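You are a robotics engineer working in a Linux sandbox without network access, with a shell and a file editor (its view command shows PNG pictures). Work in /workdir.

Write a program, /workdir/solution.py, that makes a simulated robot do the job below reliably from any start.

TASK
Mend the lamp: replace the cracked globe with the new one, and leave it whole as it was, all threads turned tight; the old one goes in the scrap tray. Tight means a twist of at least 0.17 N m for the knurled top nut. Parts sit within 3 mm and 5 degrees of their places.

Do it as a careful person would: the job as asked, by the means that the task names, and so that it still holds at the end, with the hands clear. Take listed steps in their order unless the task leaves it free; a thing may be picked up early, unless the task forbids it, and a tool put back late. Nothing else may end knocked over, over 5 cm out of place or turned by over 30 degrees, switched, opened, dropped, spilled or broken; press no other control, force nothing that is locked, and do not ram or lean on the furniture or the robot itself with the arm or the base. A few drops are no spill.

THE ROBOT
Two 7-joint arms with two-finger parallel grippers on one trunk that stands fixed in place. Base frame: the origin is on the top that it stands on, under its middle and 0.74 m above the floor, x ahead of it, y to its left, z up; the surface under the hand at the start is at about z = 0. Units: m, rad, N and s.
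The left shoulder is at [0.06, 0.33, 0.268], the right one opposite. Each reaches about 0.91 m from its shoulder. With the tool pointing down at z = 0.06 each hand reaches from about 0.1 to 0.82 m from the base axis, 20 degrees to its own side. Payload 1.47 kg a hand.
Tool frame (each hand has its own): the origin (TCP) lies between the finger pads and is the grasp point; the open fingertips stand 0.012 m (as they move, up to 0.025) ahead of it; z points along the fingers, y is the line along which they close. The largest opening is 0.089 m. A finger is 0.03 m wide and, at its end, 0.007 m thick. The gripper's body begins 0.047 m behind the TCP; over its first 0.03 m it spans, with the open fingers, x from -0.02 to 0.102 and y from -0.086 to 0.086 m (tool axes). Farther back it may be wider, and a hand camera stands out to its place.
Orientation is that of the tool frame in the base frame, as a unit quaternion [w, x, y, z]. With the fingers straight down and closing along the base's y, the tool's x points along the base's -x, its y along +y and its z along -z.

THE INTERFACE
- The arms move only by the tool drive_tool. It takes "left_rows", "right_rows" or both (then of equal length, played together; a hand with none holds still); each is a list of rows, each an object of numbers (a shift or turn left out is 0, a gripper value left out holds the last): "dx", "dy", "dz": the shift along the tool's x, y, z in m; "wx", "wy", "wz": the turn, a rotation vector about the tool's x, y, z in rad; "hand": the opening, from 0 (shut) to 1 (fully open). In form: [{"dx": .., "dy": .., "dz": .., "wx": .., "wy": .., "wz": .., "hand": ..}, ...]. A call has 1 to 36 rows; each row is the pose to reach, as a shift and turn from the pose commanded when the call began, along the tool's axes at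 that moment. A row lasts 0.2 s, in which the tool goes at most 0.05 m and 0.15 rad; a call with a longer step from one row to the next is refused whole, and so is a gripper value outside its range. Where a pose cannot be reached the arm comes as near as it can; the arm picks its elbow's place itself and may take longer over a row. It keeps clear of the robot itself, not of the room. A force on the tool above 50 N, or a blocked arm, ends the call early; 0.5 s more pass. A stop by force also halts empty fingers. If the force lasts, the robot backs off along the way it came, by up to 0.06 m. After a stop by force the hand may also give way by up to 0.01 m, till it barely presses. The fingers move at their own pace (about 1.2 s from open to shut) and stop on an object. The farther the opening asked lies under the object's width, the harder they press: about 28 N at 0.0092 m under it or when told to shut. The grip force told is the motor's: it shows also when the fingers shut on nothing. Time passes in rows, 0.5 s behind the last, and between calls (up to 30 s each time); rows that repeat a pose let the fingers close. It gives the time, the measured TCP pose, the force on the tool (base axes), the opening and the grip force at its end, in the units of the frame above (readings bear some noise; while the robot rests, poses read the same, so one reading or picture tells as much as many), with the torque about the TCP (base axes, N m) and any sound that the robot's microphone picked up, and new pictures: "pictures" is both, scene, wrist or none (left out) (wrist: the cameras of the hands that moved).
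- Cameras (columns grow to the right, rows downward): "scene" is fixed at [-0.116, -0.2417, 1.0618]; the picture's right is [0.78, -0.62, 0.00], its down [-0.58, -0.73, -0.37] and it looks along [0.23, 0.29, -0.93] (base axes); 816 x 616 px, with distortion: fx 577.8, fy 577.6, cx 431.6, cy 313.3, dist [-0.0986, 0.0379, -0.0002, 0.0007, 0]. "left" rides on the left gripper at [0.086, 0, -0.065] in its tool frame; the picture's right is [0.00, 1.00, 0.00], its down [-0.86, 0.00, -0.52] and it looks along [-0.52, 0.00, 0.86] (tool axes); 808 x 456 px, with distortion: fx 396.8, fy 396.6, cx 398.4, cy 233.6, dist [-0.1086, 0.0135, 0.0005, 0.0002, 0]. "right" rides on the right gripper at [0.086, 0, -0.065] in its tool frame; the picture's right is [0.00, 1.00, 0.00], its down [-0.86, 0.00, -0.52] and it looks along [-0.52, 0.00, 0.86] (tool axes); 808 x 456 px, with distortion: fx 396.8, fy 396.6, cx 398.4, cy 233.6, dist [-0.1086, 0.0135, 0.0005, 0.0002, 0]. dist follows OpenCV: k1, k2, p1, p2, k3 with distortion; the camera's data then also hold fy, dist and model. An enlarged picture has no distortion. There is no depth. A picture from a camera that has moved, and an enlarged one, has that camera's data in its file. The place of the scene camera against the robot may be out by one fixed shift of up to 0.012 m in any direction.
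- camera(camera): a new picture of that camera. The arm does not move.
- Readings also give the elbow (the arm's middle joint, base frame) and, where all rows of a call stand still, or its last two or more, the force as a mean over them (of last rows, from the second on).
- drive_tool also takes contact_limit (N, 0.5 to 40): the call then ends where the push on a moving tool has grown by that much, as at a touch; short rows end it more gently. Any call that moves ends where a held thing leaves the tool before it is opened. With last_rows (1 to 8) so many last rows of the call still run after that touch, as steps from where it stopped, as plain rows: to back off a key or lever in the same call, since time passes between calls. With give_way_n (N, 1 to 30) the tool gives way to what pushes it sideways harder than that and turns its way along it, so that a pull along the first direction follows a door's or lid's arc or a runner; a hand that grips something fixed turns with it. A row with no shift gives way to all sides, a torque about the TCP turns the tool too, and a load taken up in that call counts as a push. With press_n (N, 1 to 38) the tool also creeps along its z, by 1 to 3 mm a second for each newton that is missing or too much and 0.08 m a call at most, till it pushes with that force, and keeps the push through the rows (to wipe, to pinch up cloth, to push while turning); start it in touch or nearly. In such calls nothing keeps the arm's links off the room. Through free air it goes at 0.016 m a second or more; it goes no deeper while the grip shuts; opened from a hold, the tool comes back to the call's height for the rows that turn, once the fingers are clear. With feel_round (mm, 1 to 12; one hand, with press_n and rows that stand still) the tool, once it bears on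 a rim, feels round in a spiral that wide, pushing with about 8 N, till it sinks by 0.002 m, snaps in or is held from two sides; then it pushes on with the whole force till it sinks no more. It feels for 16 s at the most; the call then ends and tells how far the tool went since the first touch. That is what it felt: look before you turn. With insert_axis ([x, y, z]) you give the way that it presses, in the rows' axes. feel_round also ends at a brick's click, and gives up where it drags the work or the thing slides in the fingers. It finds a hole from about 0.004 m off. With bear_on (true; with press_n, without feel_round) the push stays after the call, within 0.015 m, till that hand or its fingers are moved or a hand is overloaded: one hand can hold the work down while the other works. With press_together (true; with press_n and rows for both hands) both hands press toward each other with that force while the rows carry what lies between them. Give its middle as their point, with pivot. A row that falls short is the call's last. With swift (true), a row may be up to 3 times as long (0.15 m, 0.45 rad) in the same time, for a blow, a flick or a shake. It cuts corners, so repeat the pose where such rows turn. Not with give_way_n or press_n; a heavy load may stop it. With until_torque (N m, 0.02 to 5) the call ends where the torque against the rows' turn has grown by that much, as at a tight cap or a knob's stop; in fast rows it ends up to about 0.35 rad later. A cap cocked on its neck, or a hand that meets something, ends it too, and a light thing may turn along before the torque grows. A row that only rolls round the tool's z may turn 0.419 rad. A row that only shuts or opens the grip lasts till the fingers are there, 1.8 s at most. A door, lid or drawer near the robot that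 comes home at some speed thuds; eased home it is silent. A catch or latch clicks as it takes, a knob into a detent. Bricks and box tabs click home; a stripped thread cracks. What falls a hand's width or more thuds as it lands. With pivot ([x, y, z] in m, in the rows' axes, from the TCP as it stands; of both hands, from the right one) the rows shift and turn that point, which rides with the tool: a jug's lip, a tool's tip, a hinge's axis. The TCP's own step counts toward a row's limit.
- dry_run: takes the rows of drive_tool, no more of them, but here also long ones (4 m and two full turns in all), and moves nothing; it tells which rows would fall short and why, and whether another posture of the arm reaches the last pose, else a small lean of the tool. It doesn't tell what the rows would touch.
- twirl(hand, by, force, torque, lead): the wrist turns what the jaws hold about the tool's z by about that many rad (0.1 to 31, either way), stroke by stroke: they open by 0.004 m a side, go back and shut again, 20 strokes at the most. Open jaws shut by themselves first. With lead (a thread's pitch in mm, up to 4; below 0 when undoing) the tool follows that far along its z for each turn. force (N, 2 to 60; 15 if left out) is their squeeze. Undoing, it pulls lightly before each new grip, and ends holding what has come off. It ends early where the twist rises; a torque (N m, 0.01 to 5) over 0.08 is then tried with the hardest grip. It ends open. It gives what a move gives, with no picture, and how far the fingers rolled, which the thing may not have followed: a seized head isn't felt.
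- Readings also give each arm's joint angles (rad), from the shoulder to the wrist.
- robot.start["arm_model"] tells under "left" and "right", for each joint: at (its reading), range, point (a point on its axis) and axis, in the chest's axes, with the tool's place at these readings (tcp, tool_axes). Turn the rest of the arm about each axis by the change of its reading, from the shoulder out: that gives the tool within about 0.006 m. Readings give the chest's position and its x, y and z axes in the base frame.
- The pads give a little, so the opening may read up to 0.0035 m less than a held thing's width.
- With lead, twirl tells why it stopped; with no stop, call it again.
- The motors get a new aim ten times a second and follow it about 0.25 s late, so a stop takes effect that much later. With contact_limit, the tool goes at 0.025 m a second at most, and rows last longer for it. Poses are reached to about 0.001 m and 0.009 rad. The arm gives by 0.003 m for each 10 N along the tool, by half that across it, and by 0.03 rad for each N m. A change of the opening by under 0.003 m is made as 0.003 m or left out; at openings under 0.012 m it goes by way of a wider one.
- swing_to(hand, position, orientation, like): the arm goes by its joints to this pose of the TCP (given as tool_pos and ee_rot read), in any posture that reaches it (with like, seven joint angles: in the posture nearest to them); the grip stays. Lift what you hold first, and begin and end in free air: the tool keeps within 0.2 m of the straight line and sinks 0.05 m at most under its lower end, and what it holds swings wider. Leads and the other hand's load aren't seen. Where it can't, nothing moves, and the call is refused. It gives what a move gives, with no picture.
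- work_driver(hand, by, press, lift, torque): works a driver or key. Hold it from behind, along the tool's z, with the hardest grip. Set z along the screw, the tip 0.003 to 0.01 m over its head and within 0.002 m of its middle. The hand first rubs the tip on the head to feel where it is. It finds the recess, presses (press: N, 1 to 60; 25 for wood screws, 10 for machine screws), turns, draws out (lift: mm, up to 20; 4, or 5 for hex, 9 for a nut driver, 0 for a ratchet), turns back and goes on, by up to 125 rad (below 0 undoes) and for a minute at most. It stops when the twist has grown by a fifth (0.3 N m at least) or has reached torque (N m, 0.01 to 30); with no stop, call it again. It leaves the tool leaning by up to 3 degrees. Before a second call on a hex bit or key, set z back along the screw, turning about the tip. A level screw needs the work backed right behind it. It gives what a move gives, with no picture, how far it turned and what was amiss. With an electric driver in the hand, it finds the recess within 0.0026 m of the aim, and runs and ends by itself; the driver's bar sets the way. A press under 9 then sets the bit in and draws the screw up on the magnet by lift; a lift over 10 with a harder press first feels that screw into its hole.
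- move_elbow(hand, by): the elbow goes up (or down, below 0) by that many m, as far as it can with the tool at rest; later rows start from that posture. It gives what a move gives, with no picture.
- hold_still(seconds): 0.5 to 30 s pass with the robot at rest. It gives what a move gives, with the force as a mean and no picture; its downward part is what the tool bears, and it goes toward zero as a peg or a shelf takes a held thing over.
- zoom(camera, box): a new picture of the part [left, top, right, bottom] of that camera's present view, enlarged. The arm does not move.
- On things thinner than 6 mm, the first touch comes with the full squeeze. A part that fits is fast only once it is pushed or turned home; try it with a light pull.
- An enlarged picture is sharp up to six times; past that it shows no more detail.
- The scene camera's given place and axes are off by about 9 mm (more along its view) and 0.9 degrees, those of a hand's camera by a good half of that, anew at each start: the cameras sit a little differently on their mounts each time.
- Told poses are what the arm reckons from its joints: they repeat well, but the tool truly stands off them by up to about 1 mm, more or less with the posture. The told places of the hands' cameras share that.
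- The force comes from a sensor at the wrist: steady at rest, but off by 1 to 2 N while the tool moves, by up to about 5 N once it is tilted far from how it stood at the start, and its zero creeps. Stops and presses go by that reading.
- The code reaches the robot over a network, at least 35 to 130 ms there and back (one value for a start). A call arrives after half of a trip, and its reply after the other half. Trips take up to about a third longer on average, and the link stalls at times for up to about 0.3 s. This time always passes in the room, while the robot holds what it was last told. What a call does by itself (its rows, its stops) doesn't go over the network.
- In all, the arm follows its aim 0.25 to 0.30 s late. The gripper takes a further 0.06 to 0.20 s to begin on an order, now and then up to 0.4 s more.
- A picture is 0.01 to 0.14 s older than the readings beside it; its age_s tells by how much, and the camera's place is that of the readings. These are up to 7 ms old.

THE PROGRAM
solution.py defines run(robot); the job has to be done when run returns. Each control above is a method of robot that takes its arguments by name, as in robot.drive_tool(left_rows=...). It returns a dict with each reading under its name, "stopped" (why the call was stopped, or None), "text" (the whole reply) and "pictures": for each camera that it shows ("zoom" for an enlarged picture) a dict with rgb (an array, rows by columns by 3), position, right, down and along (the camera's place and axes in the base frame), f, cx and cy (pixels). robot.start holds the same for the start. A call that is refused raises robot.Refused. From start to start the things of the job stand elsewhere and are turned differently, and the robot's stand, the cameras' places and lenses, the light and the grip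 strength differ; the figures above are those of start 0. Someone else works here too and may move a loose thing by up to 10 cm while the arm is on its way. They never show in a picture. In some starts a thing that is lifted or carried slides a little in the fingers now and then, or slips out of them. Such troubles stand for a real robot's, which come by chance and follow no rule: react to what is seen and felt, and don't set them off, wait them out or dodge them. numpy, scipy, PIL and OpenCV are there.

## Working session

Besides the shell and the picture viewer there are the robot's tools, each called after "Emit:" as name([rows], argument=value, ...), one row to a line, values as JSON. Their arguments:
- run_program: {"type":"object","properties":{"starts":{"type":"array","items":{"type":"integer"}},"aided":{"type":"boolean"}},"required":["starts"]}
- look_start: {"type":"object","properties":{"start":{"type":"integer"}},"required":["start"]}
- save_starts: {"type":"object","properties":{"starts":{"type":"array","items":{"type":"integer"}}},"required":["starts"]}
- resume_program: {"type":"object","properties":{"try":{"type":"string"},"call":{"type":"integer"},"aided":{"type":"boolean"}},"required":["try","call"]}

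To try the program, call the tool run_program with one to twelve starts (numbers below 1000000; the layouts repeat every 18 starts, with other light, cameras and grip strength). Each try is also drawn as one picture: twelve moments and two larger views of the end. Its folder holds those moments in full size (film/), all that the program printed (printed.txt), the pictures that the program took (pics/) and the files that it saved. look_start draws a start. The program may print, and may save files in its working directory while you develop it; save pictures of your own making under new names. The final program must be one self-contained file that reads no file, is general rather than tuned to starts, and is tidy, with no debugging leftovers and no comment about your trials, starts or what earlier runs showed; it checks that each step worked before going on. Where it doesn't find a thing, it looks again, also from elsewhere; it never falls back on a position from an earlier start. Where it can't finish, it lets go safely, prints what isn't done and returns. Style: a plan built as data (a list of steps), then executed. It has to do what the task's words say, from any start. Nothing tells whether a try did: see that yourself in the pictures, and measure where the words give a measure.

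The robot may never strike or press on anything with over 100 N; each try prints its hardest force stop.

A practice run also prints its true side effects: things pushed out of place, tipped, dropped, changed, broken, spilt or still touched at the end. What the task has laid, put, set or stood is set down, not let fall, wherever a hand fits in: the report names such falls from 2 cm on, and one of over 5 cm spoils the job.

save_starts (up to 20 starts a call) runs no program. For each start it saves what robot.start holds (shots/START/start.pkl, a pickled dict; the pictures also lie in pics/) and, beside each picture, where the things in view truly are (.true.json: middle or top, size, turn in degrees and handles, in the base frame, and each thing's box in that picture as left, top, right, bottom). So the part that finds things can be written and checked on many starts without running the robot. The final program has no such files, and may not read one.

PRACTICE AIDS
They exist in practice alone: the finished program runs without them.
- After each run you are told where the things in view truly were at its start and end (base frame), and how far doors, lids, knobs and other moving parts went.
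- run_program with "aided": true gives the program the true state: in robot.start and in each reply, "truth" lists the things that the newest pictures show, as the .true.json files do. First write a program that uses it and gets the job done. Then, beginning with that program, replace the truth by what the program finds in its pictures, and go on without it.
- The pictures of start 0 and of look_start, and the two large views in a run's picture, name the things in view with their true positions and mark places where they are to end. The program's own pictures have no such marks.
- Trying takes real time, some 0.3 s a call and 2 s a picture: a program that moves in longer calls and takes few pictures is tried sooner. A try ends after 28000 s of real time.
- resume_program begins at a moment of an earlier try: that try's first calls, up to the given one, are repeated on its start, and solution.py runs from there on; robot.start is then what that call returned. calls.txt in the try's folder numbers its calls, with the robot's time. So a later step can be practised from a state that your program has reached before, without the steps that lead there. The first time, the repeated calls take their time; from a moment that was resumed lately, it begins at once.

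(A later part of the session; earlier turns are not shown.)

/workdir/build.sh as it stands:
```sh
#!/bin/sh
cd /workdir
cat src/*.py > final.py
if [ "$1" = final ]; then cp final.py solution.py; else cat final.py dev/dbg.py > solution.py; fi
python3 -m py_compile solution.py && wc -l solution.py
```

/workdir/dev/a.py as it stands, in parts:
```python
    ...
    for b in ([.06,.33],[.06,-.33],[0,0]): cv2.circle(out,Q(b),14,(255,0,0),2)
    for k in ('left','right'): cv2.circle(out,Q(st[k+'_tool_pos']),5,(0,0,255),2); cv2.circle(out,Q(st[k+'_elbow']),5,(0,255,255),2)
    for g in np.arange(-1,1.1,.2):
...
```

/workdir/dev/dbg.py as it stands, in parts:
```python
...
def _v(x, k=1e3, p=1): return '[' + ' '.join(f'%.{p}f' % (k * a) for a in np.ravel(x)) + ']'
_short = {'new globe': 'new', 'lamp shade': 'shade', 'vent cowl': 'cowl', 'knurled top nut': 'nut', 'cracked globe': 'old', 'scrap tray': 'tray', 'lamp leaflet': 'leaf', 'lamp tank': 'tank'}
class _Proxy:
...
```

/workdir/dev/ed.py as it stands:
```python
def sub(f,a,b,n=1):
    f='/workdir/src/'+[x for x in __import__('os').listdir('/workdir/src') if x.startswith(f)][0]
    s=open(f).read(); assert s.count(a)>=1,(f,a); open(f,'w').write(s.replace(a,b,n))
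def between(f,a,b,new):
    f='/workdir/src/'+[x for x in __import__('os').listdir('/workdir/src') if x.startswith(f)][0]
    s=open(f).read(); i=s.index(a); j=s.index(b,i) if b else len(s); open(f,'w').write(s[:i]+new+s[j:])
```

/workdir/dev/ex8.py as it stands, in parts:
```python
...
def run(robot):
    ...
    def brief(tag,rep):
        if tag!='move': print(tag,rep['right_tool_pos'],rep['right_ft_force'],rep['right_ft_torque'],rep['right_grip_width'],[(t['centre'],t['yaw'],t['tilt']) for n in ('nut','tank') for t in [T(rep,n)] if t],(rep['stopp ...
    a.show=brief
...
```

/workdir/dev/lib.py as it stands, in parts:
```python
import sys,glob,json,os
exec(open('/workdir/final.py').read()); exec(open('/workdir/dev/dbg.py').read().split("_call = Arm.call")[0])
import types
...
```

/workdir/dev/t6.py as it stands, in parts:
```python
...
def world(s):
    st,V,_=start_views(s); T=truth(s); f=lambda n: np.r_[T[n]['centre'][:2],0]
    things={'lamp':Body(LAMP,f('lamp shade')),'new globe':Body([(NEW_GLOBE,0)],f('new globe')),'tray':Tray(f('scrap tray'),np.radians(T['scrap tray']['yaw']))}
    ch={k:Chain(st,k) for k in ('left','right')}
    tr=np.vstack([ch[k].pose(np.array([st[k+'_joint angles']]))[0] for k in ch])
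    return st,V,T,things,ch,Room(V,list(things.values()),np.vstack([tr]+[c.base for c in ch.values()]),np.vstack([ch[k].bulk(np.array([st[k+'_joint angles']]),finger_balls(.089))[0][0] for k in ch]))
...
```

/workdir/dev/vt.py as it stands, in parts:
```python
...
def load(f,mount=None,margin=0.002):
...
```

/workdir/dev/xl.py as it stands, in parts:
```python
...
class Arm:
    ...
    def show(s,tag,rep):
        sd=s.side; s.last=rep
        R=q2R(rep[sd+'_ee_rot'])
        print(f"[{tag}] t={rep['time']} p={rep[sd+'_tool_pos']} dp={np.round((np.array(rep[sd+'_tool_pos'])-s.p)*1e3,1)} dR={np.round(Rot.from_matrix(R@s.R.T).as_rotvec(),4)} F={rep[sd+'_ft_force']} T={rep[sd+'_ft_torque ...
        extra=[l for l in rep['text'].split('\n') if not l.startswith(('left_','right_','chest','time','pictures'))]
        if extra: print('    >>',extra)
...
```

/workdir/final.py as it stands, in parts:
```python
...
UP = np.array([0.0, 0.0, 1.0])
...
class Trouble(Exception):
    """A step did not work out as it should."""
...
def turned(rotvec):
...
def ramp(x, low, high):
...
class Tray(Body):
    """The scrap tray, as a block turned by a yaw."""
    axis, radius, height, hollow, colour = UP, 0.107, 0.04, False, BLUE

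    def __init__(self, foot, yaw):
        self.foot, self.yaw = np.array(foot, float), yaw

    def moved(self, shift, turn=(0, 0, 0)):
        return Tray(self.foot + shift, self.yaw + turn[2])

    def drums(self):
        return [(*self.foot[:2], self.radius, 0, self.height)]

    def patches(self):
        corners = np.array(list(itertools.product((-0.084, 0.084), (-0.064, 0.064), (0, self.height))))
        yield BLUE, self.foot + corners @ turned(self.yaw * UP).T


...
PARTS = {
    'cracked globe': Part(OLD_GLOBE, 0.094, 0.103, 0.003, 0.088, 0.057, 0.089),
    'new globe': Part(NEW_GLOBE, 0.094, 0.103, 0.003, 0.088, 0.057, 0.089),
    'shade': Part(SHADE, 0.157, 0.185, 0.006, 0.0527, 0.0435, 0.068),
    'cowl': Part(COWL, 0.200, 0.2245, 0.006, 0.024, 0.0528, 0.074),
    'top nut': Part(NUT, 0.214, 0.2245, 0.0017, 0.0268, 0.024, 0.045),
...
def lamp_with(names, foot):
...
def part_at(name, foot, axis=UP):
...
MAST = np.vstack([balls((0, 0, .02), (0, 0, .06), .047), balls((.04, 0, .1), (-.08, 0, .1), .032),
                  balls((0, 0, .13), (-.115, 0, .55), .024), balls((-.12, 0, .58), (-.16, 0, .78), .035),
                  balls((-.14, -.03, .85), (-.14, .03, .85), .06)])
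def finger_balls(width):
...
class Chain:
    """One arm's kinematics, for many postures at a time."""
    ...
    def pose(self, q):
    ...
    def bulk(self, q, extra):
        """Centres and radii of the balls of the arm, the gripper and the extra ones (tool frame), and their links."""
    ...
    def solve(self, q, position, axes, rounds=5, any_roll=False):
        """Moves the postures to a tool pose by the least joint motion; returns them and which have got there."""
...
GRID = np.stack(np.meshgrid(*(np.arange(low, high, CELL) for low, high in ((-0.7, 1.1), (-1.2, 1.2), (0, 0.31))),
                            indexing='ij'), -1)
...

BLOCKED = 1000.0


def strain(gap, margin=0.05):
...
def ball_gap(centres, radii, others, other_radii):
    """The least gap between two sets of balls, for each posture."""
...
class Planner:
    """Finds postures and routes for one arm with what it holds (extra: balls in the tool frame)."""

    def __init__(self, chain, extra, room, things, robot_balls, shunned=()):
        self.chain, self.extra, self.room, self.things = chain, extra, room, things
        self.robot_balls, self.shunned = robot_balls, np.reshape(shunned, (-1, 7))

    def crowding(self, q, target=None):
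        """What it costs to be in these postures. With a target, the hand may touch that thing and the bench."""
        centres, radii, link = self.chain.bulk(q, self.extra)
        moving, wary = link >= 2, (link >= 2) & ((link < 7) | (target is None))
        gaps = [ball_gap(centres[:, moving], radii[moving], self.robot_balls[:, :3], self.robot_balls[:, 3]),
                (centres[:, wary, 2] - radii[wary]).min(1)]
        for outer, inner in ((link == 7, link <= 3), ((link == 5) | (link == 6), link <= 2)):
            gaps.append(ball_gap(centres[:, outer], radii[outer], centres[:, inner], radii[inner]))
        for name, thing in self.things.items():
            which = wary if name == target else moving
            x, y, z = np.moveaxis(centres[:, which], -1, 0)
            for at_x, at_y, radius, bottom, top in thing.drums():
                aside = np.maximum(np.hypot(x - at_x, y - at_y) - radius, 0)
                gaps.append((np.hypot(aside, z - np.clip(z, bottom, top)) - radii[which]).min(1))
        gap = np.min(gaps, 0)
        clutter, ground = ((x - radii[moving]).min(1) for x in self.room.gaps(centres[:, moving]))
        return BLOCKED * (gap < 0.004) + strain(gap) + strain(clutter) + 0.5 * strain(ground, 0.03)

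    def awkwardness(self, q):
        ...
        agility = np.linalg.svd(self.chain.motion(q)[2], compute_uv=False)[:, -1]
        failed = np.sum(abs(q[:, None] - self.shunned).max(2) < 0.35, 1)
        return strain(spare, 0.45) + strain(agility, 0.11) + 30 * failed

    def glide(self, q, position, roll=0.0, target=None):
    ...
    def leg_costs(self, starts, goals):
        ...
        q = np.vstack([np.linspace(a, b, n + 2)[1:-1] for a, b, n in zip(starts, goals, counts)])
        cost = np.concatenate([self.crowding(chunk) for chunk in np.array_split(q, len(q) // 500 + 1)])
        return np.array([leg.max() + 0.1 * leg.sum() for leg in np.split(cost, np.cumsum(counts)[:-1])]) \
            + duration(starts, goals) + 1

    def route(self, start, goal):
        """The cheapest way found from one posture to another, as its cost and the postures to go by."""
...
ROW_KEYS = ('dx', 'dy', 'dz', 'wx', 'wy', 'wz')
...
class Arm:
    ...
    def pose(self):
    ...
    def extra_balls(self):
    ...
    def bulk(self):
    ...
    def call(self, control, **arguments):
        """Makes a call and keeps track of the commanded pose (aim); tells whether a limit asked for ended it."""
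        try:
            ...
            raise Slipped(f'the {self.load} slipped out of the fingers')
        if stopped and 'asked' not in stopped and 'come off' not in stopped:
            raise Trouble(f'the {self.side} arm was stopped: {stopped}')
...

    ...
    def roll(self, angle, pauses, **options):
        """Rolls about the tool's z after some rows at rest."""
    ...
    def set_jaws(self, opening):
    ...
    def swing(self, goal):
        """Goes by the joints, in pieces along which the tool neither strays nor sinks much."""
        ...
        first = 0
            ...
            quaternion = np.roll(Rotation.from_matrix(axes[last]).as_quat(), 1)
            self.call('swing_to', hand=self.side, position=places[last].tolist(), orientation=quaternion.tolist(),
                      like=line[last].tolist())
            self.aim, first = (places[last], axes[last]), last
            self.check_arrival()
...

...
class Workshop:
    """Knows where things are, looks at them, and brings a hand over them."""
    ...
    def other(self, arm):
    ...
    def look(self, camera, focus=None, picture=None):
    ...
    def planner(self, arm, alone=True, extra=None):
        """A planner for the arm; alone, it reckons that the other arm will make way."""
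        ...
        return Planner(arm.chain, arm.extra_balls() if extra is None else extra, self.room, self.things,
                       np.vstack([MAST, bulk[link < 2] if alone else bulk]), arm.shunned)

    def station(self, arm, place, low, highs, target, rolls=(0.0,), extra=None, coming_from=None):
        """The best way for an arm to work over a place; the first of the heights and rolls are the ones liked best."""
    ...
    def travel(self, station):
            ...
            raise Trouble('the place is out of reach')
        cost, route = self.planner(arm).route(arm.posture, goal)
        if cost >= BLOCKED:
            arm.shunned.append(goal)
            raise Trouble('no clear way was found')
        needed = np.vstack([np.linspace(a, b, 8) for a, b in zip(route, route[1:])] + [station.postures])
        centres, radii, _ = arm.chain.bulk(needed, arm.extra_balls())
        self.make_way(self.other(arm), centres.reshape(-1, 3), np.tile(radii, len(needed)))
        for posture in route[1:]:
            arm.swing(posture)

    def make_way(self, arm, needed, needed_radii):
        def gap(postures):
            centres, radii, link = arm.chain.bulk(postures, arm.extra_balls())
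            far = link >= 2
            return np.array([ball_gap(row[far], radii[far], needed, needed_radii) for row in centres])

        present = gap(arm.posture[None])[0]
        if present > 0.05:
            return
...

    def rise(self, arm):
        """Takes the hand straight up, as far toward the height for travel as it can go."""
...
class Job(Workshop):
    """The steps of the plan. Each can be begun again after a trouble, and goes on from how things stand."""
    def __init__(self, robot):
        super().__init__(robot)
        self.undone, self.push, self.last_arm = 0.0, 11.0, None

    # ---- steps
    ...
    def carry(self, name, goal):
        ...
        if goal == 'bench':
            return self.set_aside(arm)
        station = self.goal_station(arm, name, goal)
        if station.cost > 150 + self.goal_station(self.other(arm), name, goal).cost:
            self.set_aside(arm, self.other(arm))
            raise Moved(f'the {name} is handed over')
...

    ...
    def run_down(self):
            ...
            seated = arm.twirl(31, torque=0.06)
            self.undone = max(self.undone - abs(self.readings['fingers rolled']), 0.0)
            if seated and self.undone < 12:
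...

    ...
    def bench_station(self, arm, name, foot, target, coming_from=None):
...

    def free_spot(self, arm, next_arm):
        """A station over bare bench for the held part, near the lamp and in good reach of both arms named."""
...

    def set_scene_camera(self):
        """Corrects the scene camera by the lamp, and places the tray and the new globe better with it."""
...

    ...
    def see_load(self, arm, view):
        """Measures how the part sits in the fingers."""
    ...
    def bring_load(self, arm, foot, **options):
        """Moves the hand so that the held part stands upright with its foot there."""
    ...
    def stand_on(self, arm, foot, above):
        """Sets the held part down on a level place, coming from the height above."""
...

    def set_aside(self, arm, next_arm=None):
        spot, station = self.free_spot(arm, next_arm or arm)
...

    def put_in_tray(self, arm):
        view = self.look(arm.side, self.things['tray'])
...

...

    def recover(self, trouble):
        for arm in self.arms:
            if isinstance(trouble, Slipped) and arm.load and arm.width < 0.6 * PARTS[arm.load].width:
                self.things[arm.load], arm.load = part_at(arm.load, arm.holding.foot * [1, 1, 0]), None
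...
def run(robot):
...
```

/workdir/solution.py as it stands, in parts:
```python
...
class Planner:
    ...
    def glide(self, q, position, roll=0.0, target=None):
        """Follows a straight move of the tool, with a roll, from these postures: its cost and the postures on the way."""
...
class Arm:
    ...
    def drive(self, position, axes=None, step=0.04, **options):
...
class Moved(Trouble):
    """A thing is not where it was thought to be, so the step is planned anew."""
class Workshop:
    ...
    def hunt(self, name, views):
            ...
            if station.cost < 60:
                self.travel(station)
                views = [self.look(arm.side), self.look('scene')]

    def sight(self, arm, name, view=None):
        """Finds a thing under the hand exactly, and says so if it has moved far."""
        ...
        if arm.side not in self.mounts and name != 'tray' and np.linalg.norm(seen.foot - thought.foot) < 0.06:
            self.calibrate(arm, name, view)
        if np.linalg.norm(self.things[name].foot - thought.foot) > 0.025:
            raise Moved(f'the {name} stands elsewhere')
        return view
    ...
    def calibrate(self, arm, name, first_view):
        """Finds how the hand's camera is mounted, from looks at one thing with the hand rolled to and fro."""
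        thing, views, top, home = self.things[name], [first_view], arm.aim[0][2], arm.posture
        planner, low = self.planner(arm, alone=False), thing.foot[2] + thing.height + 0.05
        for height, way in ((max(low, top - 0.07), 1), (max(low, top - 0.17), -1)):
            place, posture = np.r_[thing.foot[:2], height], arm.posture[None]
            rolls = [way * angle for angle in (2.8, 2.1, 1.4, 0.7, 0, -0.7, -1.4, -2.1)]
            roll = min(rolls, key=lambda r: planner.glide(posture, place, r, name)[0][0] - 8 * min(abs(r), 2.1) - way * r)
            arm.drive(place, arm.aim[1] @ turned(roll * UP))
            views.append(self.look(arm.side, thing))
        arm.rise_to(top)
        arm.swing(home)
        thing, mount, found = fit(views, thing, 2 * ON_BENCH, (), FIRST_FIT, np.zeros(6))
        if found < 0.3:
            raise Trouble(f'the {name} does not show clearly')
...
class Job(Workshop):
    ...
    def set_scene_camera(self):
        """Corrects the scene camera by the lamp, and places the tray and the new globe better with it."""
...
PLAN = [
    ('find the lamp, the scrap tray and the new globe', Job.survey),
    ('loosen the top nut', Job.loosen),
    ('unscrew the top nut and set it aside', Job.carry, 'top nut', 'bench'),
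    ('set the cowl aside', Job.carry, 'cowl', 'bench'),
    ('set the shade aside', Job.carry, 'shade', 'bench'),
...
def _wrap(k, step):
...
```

```bash
cd /workdir && cat > /tmp/e.py <<'EOF'
exec(open('/workdir/dev/ed.py').read())
sub('g', '''    """Finds postures and routes for one arm with what it holds (extra: balls in the tool frame)."""

    def __init__(self, chain, extra, room, things, robot_balls, shunned=()):
        self.chain, self.extra, self.room, self.things = chain, extra, room, things
        self.robot_balls, self.shunned = robot_balls, np.reshape(shunned, (-1, 7))
''', '''    """Finds postures and routes for one arm with what it holds (extra: balls in the tool frame).
    Of the rest of the robot, the fixed balls bar the way, and the yielding ones make way at a cost."""

    def __init__(self, chain, extra, room, things, fixed, yielding, shunned):
        self.chain, self.extra, self.room, self.things = chain, extra, room, things
        self.fixed, self.yielding, self.shunned = fixed, yielding, np.reshape(shunned, (-1, 7))
''')
sub('g', '''        gaps = [ball_gap(centres[:, moving], radii[moving], self.robot_balls[:, :3], self.robot_balls[:, 3]),
                (centres[:, wary, 2] - radii[wary]).min(1)]
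''', '''        fixed, yielding = (ball_gap(centres[:, moving], radii[moving], x[:, :3], x[:, 3]) for x in (self.fixed, self.yielding))
        gaps = [fixed, (centres[:, wary, 2] - radii[wary]).min(1)]
''')
sub('g', '''        return BLOCKED * (gap < 0.004) + strain(gap) + strain(clutter) + 0.5 * strain(ground, 0.03)
''', '''        return BLOCKED * (gap < 0.004) + strain(gap) + strain(clutter) + 0.5 * strain(ground, 0.03) \\
            + 12 * ramp(yielding, ELBOW_ROOM + 0.02, ELBOW_ROOM)
''')
sub('g', "BLOCKED = 1000.0\n", "BLOCKED, ELBOW_ROOM = 1000.0, 0.035\n")
sub('g', '''        failed = np.sum(abs(q[:, None] - self.shunned).max(2) < 0.35, 1)
        return strain(spare, 0.45) + strain(agility, 0.11) + 30 * failed
''', '''        return strain(spare, 0.45) + strain(agility, 0.11) + self.ill_fame(q)

    def ill_fame(self, q):
        return 20 * np.sum(abs(q[:, None] - self.shunned).max(2) < 0.35, 1)
''')
sub('g', '''        cost = np.concatenate([self.crowding(chunk) for chunk in np.array_split(q, len(q) // 500 + 1)])
''', '''        cost = np.concatenate([self.crowding(chunk) for chunk in np.array_split(q, len(q) // 500 + 1)])
        cost += self.ill_fame(q) + 60 * (1 + self.chain.pose(q)[1][:, 2, 2])
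''')
sub('i', '''                       np.vstack([MAST, bulk[link < 2] if alone else bulk]), arm.shunned)''', '''                       np.vstack([MAST, bulk[link < 2] if alone else bulk]), bulk[link >= 2], arm.shunned)''')
sub('i', "        if present > 0.05:", "        if present > ELBOW_ROOM:")
between('i', "        cost, route = self.planner(arm).route", "    def make_way", '''        cost, route = self.planner(arm).route(arm.posture, goal)
        try:
            if cost >= BLOCKED:
                raise Trouble('no clear way was found')
            needed = np.vstack([np.linspace(a, b, 8) for a, b in zip(route, route[1:])] + [station.postures])
            centres, radii, _ = arm.chain.bulk(needed, arm.extra_balls())
            self.make_way(self.other(arm), centres.reshape(-1, 3), np.tile(radii, len(needed)))
            for posture in route[1:]:
                arm.swing(posture)
        except Slipped:
            raise
        except Trouble:
            arm.shunned.append(goal)
            raise

''')
sub('h', '''            self.call('swing_to', hand=self.side, position=places[last].tolist(), orientation=quaternion.tolist(),
                      like=line[last].tolist())
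''', '''            self.shunned.append(line[last])
            self.call('swing_to', hand=self.side, position=places[last].tolist(), orientation=quaternion.tolist(),
                      like=line[last].tolist())
            self.shunned.pop()
''')
between('j', "    def free_spot", "    def set_scene_camera", '''    def free_spot(self, name, arms):
        """A place of bare bench for a part, near the lamp and in good reach of the arms."""
        ground, radius = GRID[:, :, 0], PARTS[name].solid.radius
        taken = list(self.things.values()) + [part_at(*spot) for spot in self.spots.items()]
        clearance = [np.linalg.norm(ground - thing.foot * [1, 1, 0], axis=2) - thing.radius for thing in taken]
        spare = np.min([self.room.bare] + clearance, 0) - radius
        distance = np.linalg.norm(ground - self.things['lamp'].foot, axis=2)
        costs = strain(spare, 0.05) + 20 * abs(distance - 0.19) + strain(self.room.trust, 0.08) + BLOCKED * (spare < 0.01)
        for spot in self.bad_spots:
            costs += 30 * (np.linalg.norm(ground - spot, axis=2) < 0.05)
        for arm in arms:
            costs += 60 * np.maximum(abs(np.linalg.norm(ground - arm.chain.base, axis=2) - 0.45) - 0.15, 0)
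        best = BLOCKED, None
        for _ in range(12):
            cell = np.unravel_index(costs.argmin(), costs.shape)
            if costs[cell] + 4 < best[0]:
                cost = costs[cell] + sum(self.bench_station(arm, name, ground[cell], 'bench').cost for arm in arms)
                best = min(best, (cost, ground[cell]), key=lambda choice: choice[0])
            costs[np.linalg.norm(ground - ground[cell], axis=2) < 0.06] += BLOCKED
        if best[1] is None:
            raise Trouble(f'there is no room for the {name}')
        return best[1]

''')
between('j', "    def set_aside", "    def put_in_tray", '''    def set_aside(self, arms):
        """Stands the first arm's part on the bench, where the arms reach it. Larger parts choose their places first."""
        arm = arms[0]
        for name in self.stack[1:] + [arm.load]:
            if name not in self.spots:
                self.spots[name] = self.free_spot(name, arms)
        spot = self.spots.pop(arm.load)
        self.bad_spots.append(spot)
        self.travel(self.bench_station(arm, arm.load, spot, 'bench'))
        self.see_load(arm, self.look(arm.side, arm.holding))
        self.stand_on(arm, spot, 0.025)
        self.bad_spots.pop()

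''')
sub('j', "return self.set_aside(arm)", "return self.set_aside([arm])")
sub('j', "self.set_aside(arm, self.other(arm))", "self.set_aside([arm, self.other(arm)])")
sub('j', "self.undone, self.push, self.last_arm = 0.0, 11.0, None", "self.undone, self.push, self.last_arm = 0.0, 11.0, None\n        self.spots, self.bad_spots = {}, []")
sub('j', "    def recover(self, trouble):\n", "    def recover(self, trouble):\n        self.spots.clear()\n")
EOF
python3 /tmp/e.py; ./build.sh
cat > dev/sim.py <<'EOF'
"""Kinematic dry run of the plan: python3 dev/sim.py START... (start pictures only)"""
import sys,time,json,pickle,glob
exec(open('/workdir/final.py').read())
np.set_printoptions(precision=2, suppress=True, linewidth=200)
LAY={**{k:'A' for k in (0,3,10,16,17)},**{k:'B' for k in (1,2,4,6,7,8,11,14,15)},5:'C',9:'D',12:'E',13:'F'}
WALL={'A':(0,.63),'C':(0,.63),'B':(225,.33),'D':(180,.12),'E':(180,.44),'F':(180,.29)}
V='-v' in sys.argv
class Fake:
    class Refused(Exception): pass
    def __init__(s,n):
        s.start=pickle.load(open(f'/workdir/shots/{n}/start.pkl','rb')); s.t=0; s.wall=9; s.L=LAY[n%18]; s.gap=9; s.log=[]
        s.ch={k:Chain(s.start,k) for k in ('left','right')}; s.q={k:np.array(s.start[k+'_joint angles']) for k in s.ch}; s.w={k:.089 for k in s.ch}
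    def go(s,k,q):
        line=np.linspace(s.q[k],q,12); c,r,l=s.ch[k].bulk(line,finger_balls(.05)); a,d=WALL[s.L]
        s.wall=min(s.wall,(d-c[:,l>=2]@[np.cos(np.radians(a)),np.sin(np.radians(a)),0]-r[l>=2]).min())
        o='left' if k=='right' else 'right'; c2,r2,_=s.ch[o].bulk(s.q[o][None],finger_balls(.05)); s.gap=min(s.gap,ball_gap(c[:,l>=2],r[l>=2],c2[0],r2).min())
        s.t+=abs(q-s.q[k]).max()*1.3+.6; s.q[k]=q
    def rep(s):
        out={'stopped':None,'fingers rolled':40.}
        for k in s.ch:
            p,a=s.ch[k].pose(s.q[k][None]); out.update({k+'_tool_pos':p[0],k+'_ee_rot':np.roll(Rotation.from_matrix(a[0]).as_quat(),1),k+'_joint angles':s.q[k],k+'_grip_width':s.w[k]})
        return out
    def swing_to(s,hand,position,orientation,like):
        s.go(hand,np.array(like)); s.log.append(hand[0])
        if V: print('     swing',hand,np.array(position),np.array(like))
        return s.rep()
    def drive_tool(s,left_rows=None,right_rows=None,**o):
        k='left' if left_rows else 'right'; p,a=s.ch[k].pose(s.q[k][None]); q=s.q[k][None]
        for row in left_rows or right_rows:
            m=np.array([row[x] for x in ROW_KEYS]); q,ok=s.ch[k].solve(q,p+a[0]@m[:3],a@turned(m[3:]),rounds=8)
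        s.go(k,q[0]); s.w[k]=max(row['hand']*.089,.04); return s.rep()
    def twirl(s,hand,**o):
        r=s.rep(); r['stopped']='come off'; r[hand+'_gripper_force']=28; return r
_look=Workshop.look
Workshop.look=lambda s,c,focus=None,picture=None: _look(s,c,focus,picture) if picture else None
def _sight(s,arm,name,view=None): s.mounts.setdefault(arm.side,None)
Job.sight=_sight; Job.see_load=lambda *a:None; Job.set_scene_camera=lambda s:None; Job.shut_on=lambda s,a,n:a.set_jaws(0.); Job.comes_free=lambda s,a,w=0:w>0
Job.part_on_lamp=lambda s,v,n,k: part_at(n,s.things['lamp'].foot+PARTS[n].seat*UP)
Job.lower_load=lambda s,a,f,e:(s.bring_load(a,f),0.)[1]
Job.wrench=lambda s,a,st,e:(s.rise(a),[0.25 if st>0 else 0])[1]
for n in ('check_spot','inspect','watch'): setattr(Job,n,lambda *a,**k:None)
_travel=Job.travel
def travel(s,st):
    r=s.robot; r.log.append(f'|{st.cost:.0f}')
    if V: print('   travel',st.arm.side,st.cost,st.arm.load)
    _travel(s,st)
Job.travel=travel
_so=Job.stand_on
def so(s,arm,foot,above): s.robot.log.append(f'@{arm.load[-4:]}({foot[0]*100:.0f},{foot[1]*100:.0f})'); _so(s,arm,foot,above)
Job.stand_on=so
_hunt=Job.hunt
def hunt(s,name,views):
    tr={t['name']:t for f in glob.glob(f'/workdir/shots/{N}/pics/*.true.json') for t in (lambda d:d if isinstance(d,list) else d['things'])(json.load(open(f))) if 'centre' in t}
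    key={'lamp':'lamp shade','tray':'scrap tray'}.get(name,name)
    if key not in tr: return _hunt(s,name,views)
    p=np.r_[tr[key]['centre'][:2],0]
    s.things[name]=lamp_with(s.stack,p) if name=='lamp' else Tray(p,np.radians(tr[key]['yaw'])) if name=='tray' else part_at(name,p)
Job.hunt=hunt
for N in [int(a) for a in sys.argv[1:] if a!='-v']:
    r=Fake(N); t=time.process_time(); print(f'--- {N} {r.L}'); run(r)
    print(f'  sim {r.t:.0f} cpu {time.process_time()-t:.0f} wall {r.wall:.3f} arms {r.gap:.3f}',''.join(r.log),flush=True)
EOF
export OMP_NUM_THREADS=1 OPENBLAS_NUM_THREADS=1; (python3 dev/sim.py 3 5 9 2 > /tmp/a.txt 2>&1 &  python3 dev/sim.py 12 13 0 1 > /tmp/b.txt 2>&1; wait); cat /tmp/a.txt /tmp/b.txt
```

```text
1538 solution.py
--- 3 A
The lamp is mended.
  sim 131 cpu 76 wall 0.167 arms 0.009 |2l|1l|1l|18rrrrrl@ nut(26,-24)|15l|18l@cowl(29,-30)|16l|10l@hade(35,-20)|15l|29ll@lobe(9,12)|7lll|14l|10l|16l|17l|15l|6l|15l|16rrrlll|2l
--- 5 C
put the cracked globe in the scrap tray: the left arm fell short
put the cracked globe in the scrap tray: the left arm fell short
put the cracked globe in the scrap tray: the left arm fell short
put the cracked globe in the scrap tray: the left arm fell short
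put the cracked globe in the scrap tray: the left arm fell short
put the cracked globe in the scrap tray: the left arm fell short
put the cracked globe in the scrap tray: the left arm fell short
put the cracked globe in the scrap tray: the left arm fell short
Not done: put the cracked globe in the scrap tray; fit the new globe; put the shade back; put the cowl back; start the top nut on its thread; run the top nut down; turn the top nut tight; take the hands clear
  sim 91 cpu 37 wall 0.193 arms 0.056 |13rrrl|0l|0l|1l@ nut(28,-6)|1l|10l@cowl(32,-2)|1l|4l@hade(32,-15)|1l|24lll@lobe(23,15)|18l@lobe(23,15)|18l@lobe(23,15)|18l@lobe(23,15)|18l@lobe(23,15)|18l@lobe(23,15)|18l@lobe(23,15)|18l@lobe(23,15)
--- 9 D
The lamp is mended.
  sim 128 cpu 44 wall 0.048 arms 0.045 |4l|0l|0l|13l@ nut(53,19)|1l|13l@cowl(49,46)|1l|8ll@hade(26,52)|2l|13lllll@lobe(47,4)|5lllll|1l|7ll|2l|9l|2l|12l|4l|4l|0l
--- 2 B
The lamp is mended.
  sim 111 cpu 66 wall 0.017 arms 0.078 |1r|1r|1r|14lr@ nut(31,-6)|1r|12rr@cowl(55,-11)|1r|10r@hade(61,-23)|2r|2r@lobe(59,-43)|1r|1r|10r|2r|8r|1r|2r|1r|2r|0r
--- 12 E
unscrew the top nut and set it aside: there is no room for the shade
unscrew the top nut and set it aside: there is no room for the shade
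unscrew the top nut and set it aside: there is no room for the shade
unscrew the top nut and set it aside: there is no room for the shade
unscrew the top nut and set it aside: there is no room for the shade
unscrew the top nut and set it aside: there is no room for the shade
unscrew the top nut and set it aside: there is no room for the shade
unscrew the top nut and set it aside: there is no room for the shade
Not done: unscrew the top nut and set it aside; set the cowl aside; set the shade aside; put the cracked globe in the scrap tray; fit the new globe; put the shade back; put the cowl back; start the top nut on its thread; run the top nut down; turn the top nut tight; take the hands clear
  sim 21 cpu 18 wall 0.231 arms 0.042 |17llllllr|2r|2r
--- 13 F
loosen the top nut: the left arm fell short
loosen the top nut: the left arm fell short
loosen the top nut: the left arm fell short
run the top nut down: the left arm fell short
run the top nut down: the left arm fell short
run the top nut down: the left arm fell short
run the top nut down: the left arm fell short
The lamp is mended.
  sim 226 cpu 118 wall 0.160 arms 0.012 |24rrl|22rl|21l|21l|21rlll|23l|5l@ nut(28,-6)|18ll|6ll@cowl(31,-0)|23rl|4l@hade(35,-14)|30lrrrrrr|7rrrrr@lobe(20,-61)|10rrrrr|25rrrr|9rrrr|27rrrrr|10rrrr|21rrr|2l|25rrrrl|25lll|23l|23l|23lll|24l|23l
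--- 0 A
The lamp is mended.
  sim 125 cpu 64 wall 0.142 arms 0.016 |3l|1l|1l|7l@ nut(29,6)|2l|11ll@cowl(41,-15)|3ll|2l@hade(31,-6)|2l|30ll@lobe(22,25)|22rrrllll|2l|2l|2l|6l|3l|8l|5l|4l|1l
--- 1 B
The lamp is mended.
  sim 131 cpu 46 wall -0.063 arms 0.028 |4rr|0r|0r|9rr@ nut(28,-12)|1rr|3r@cowl(58,-11)|1r|8rrr@hade(47,-38)|4rrr|10r@lobe(68,-29)|15lr|1r|5rrr|4rrrr|3r|1r|5r|1r|2r|0r
```

```bash
cd /workdir && cat > /tmp/e.py <<'EOF'
exec(open('/workdir/dev/ed.py').read())
between('i', "        thing, views, top, home", "        thing, mount, found", '''        thing, views, top, home = self.things[name], [first_view], arm.aim[0][2], arm.posture
        planner, low, facings = self.planner(arm, alone=False), thing.foot[2] + thing.height + 0.05, [0.0]
        rolls = np.arange(-7, 8) * 0.35
        for height in (max(low, top - 0.17), top):
            place = np.r_[thing.foot[:2], height]
            costs = [planner.glide(arm.posture[None], place, roll, name)[0][0] for roll in rolls]
            novelty = np.arccos(np.cos(np.subtract.outer(facings[-1] + rolls, facings))).min(1)
            roll = rolls[np.argmin(costs - 8 * novelty)]
            facings.append(facings[-1] + roll)
            arm.drive(place, arm.aim[1] @ turned(roll * UP))
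            views.append(self.look(arm.side, thing))
''')
sub('i', "        thing, views, top, home = self.things[name], [first_view], arm.aim[0][2], arm.posture", "        thing, views, top = self.things[name], [first_view], arm.aim[0][2]")
sub('i', '''            self.calibrate(arm, name, view)
''', '''            self.calibrate(arm, name, view)
            raise Moved(f'the {arm.side} camera is set')
''')
sub('j', '''            self.travel(station)
            self.sight(station.arm, 'lamp')
        self.set_scene_camera()''', '''            self.travel(station)
            self.last_arm = station.arm
            self.sight(station.arm, 'lamp')
        self.set_scene_camera()''')
EOF
python3 /tmp/e.py; ./build.sh; cat >> solution.py <<'EOF'
PLAN[1:] = [('stop', _wrap(1, lambda job: None))]
EOF
```

```text
1541 solution.py
```

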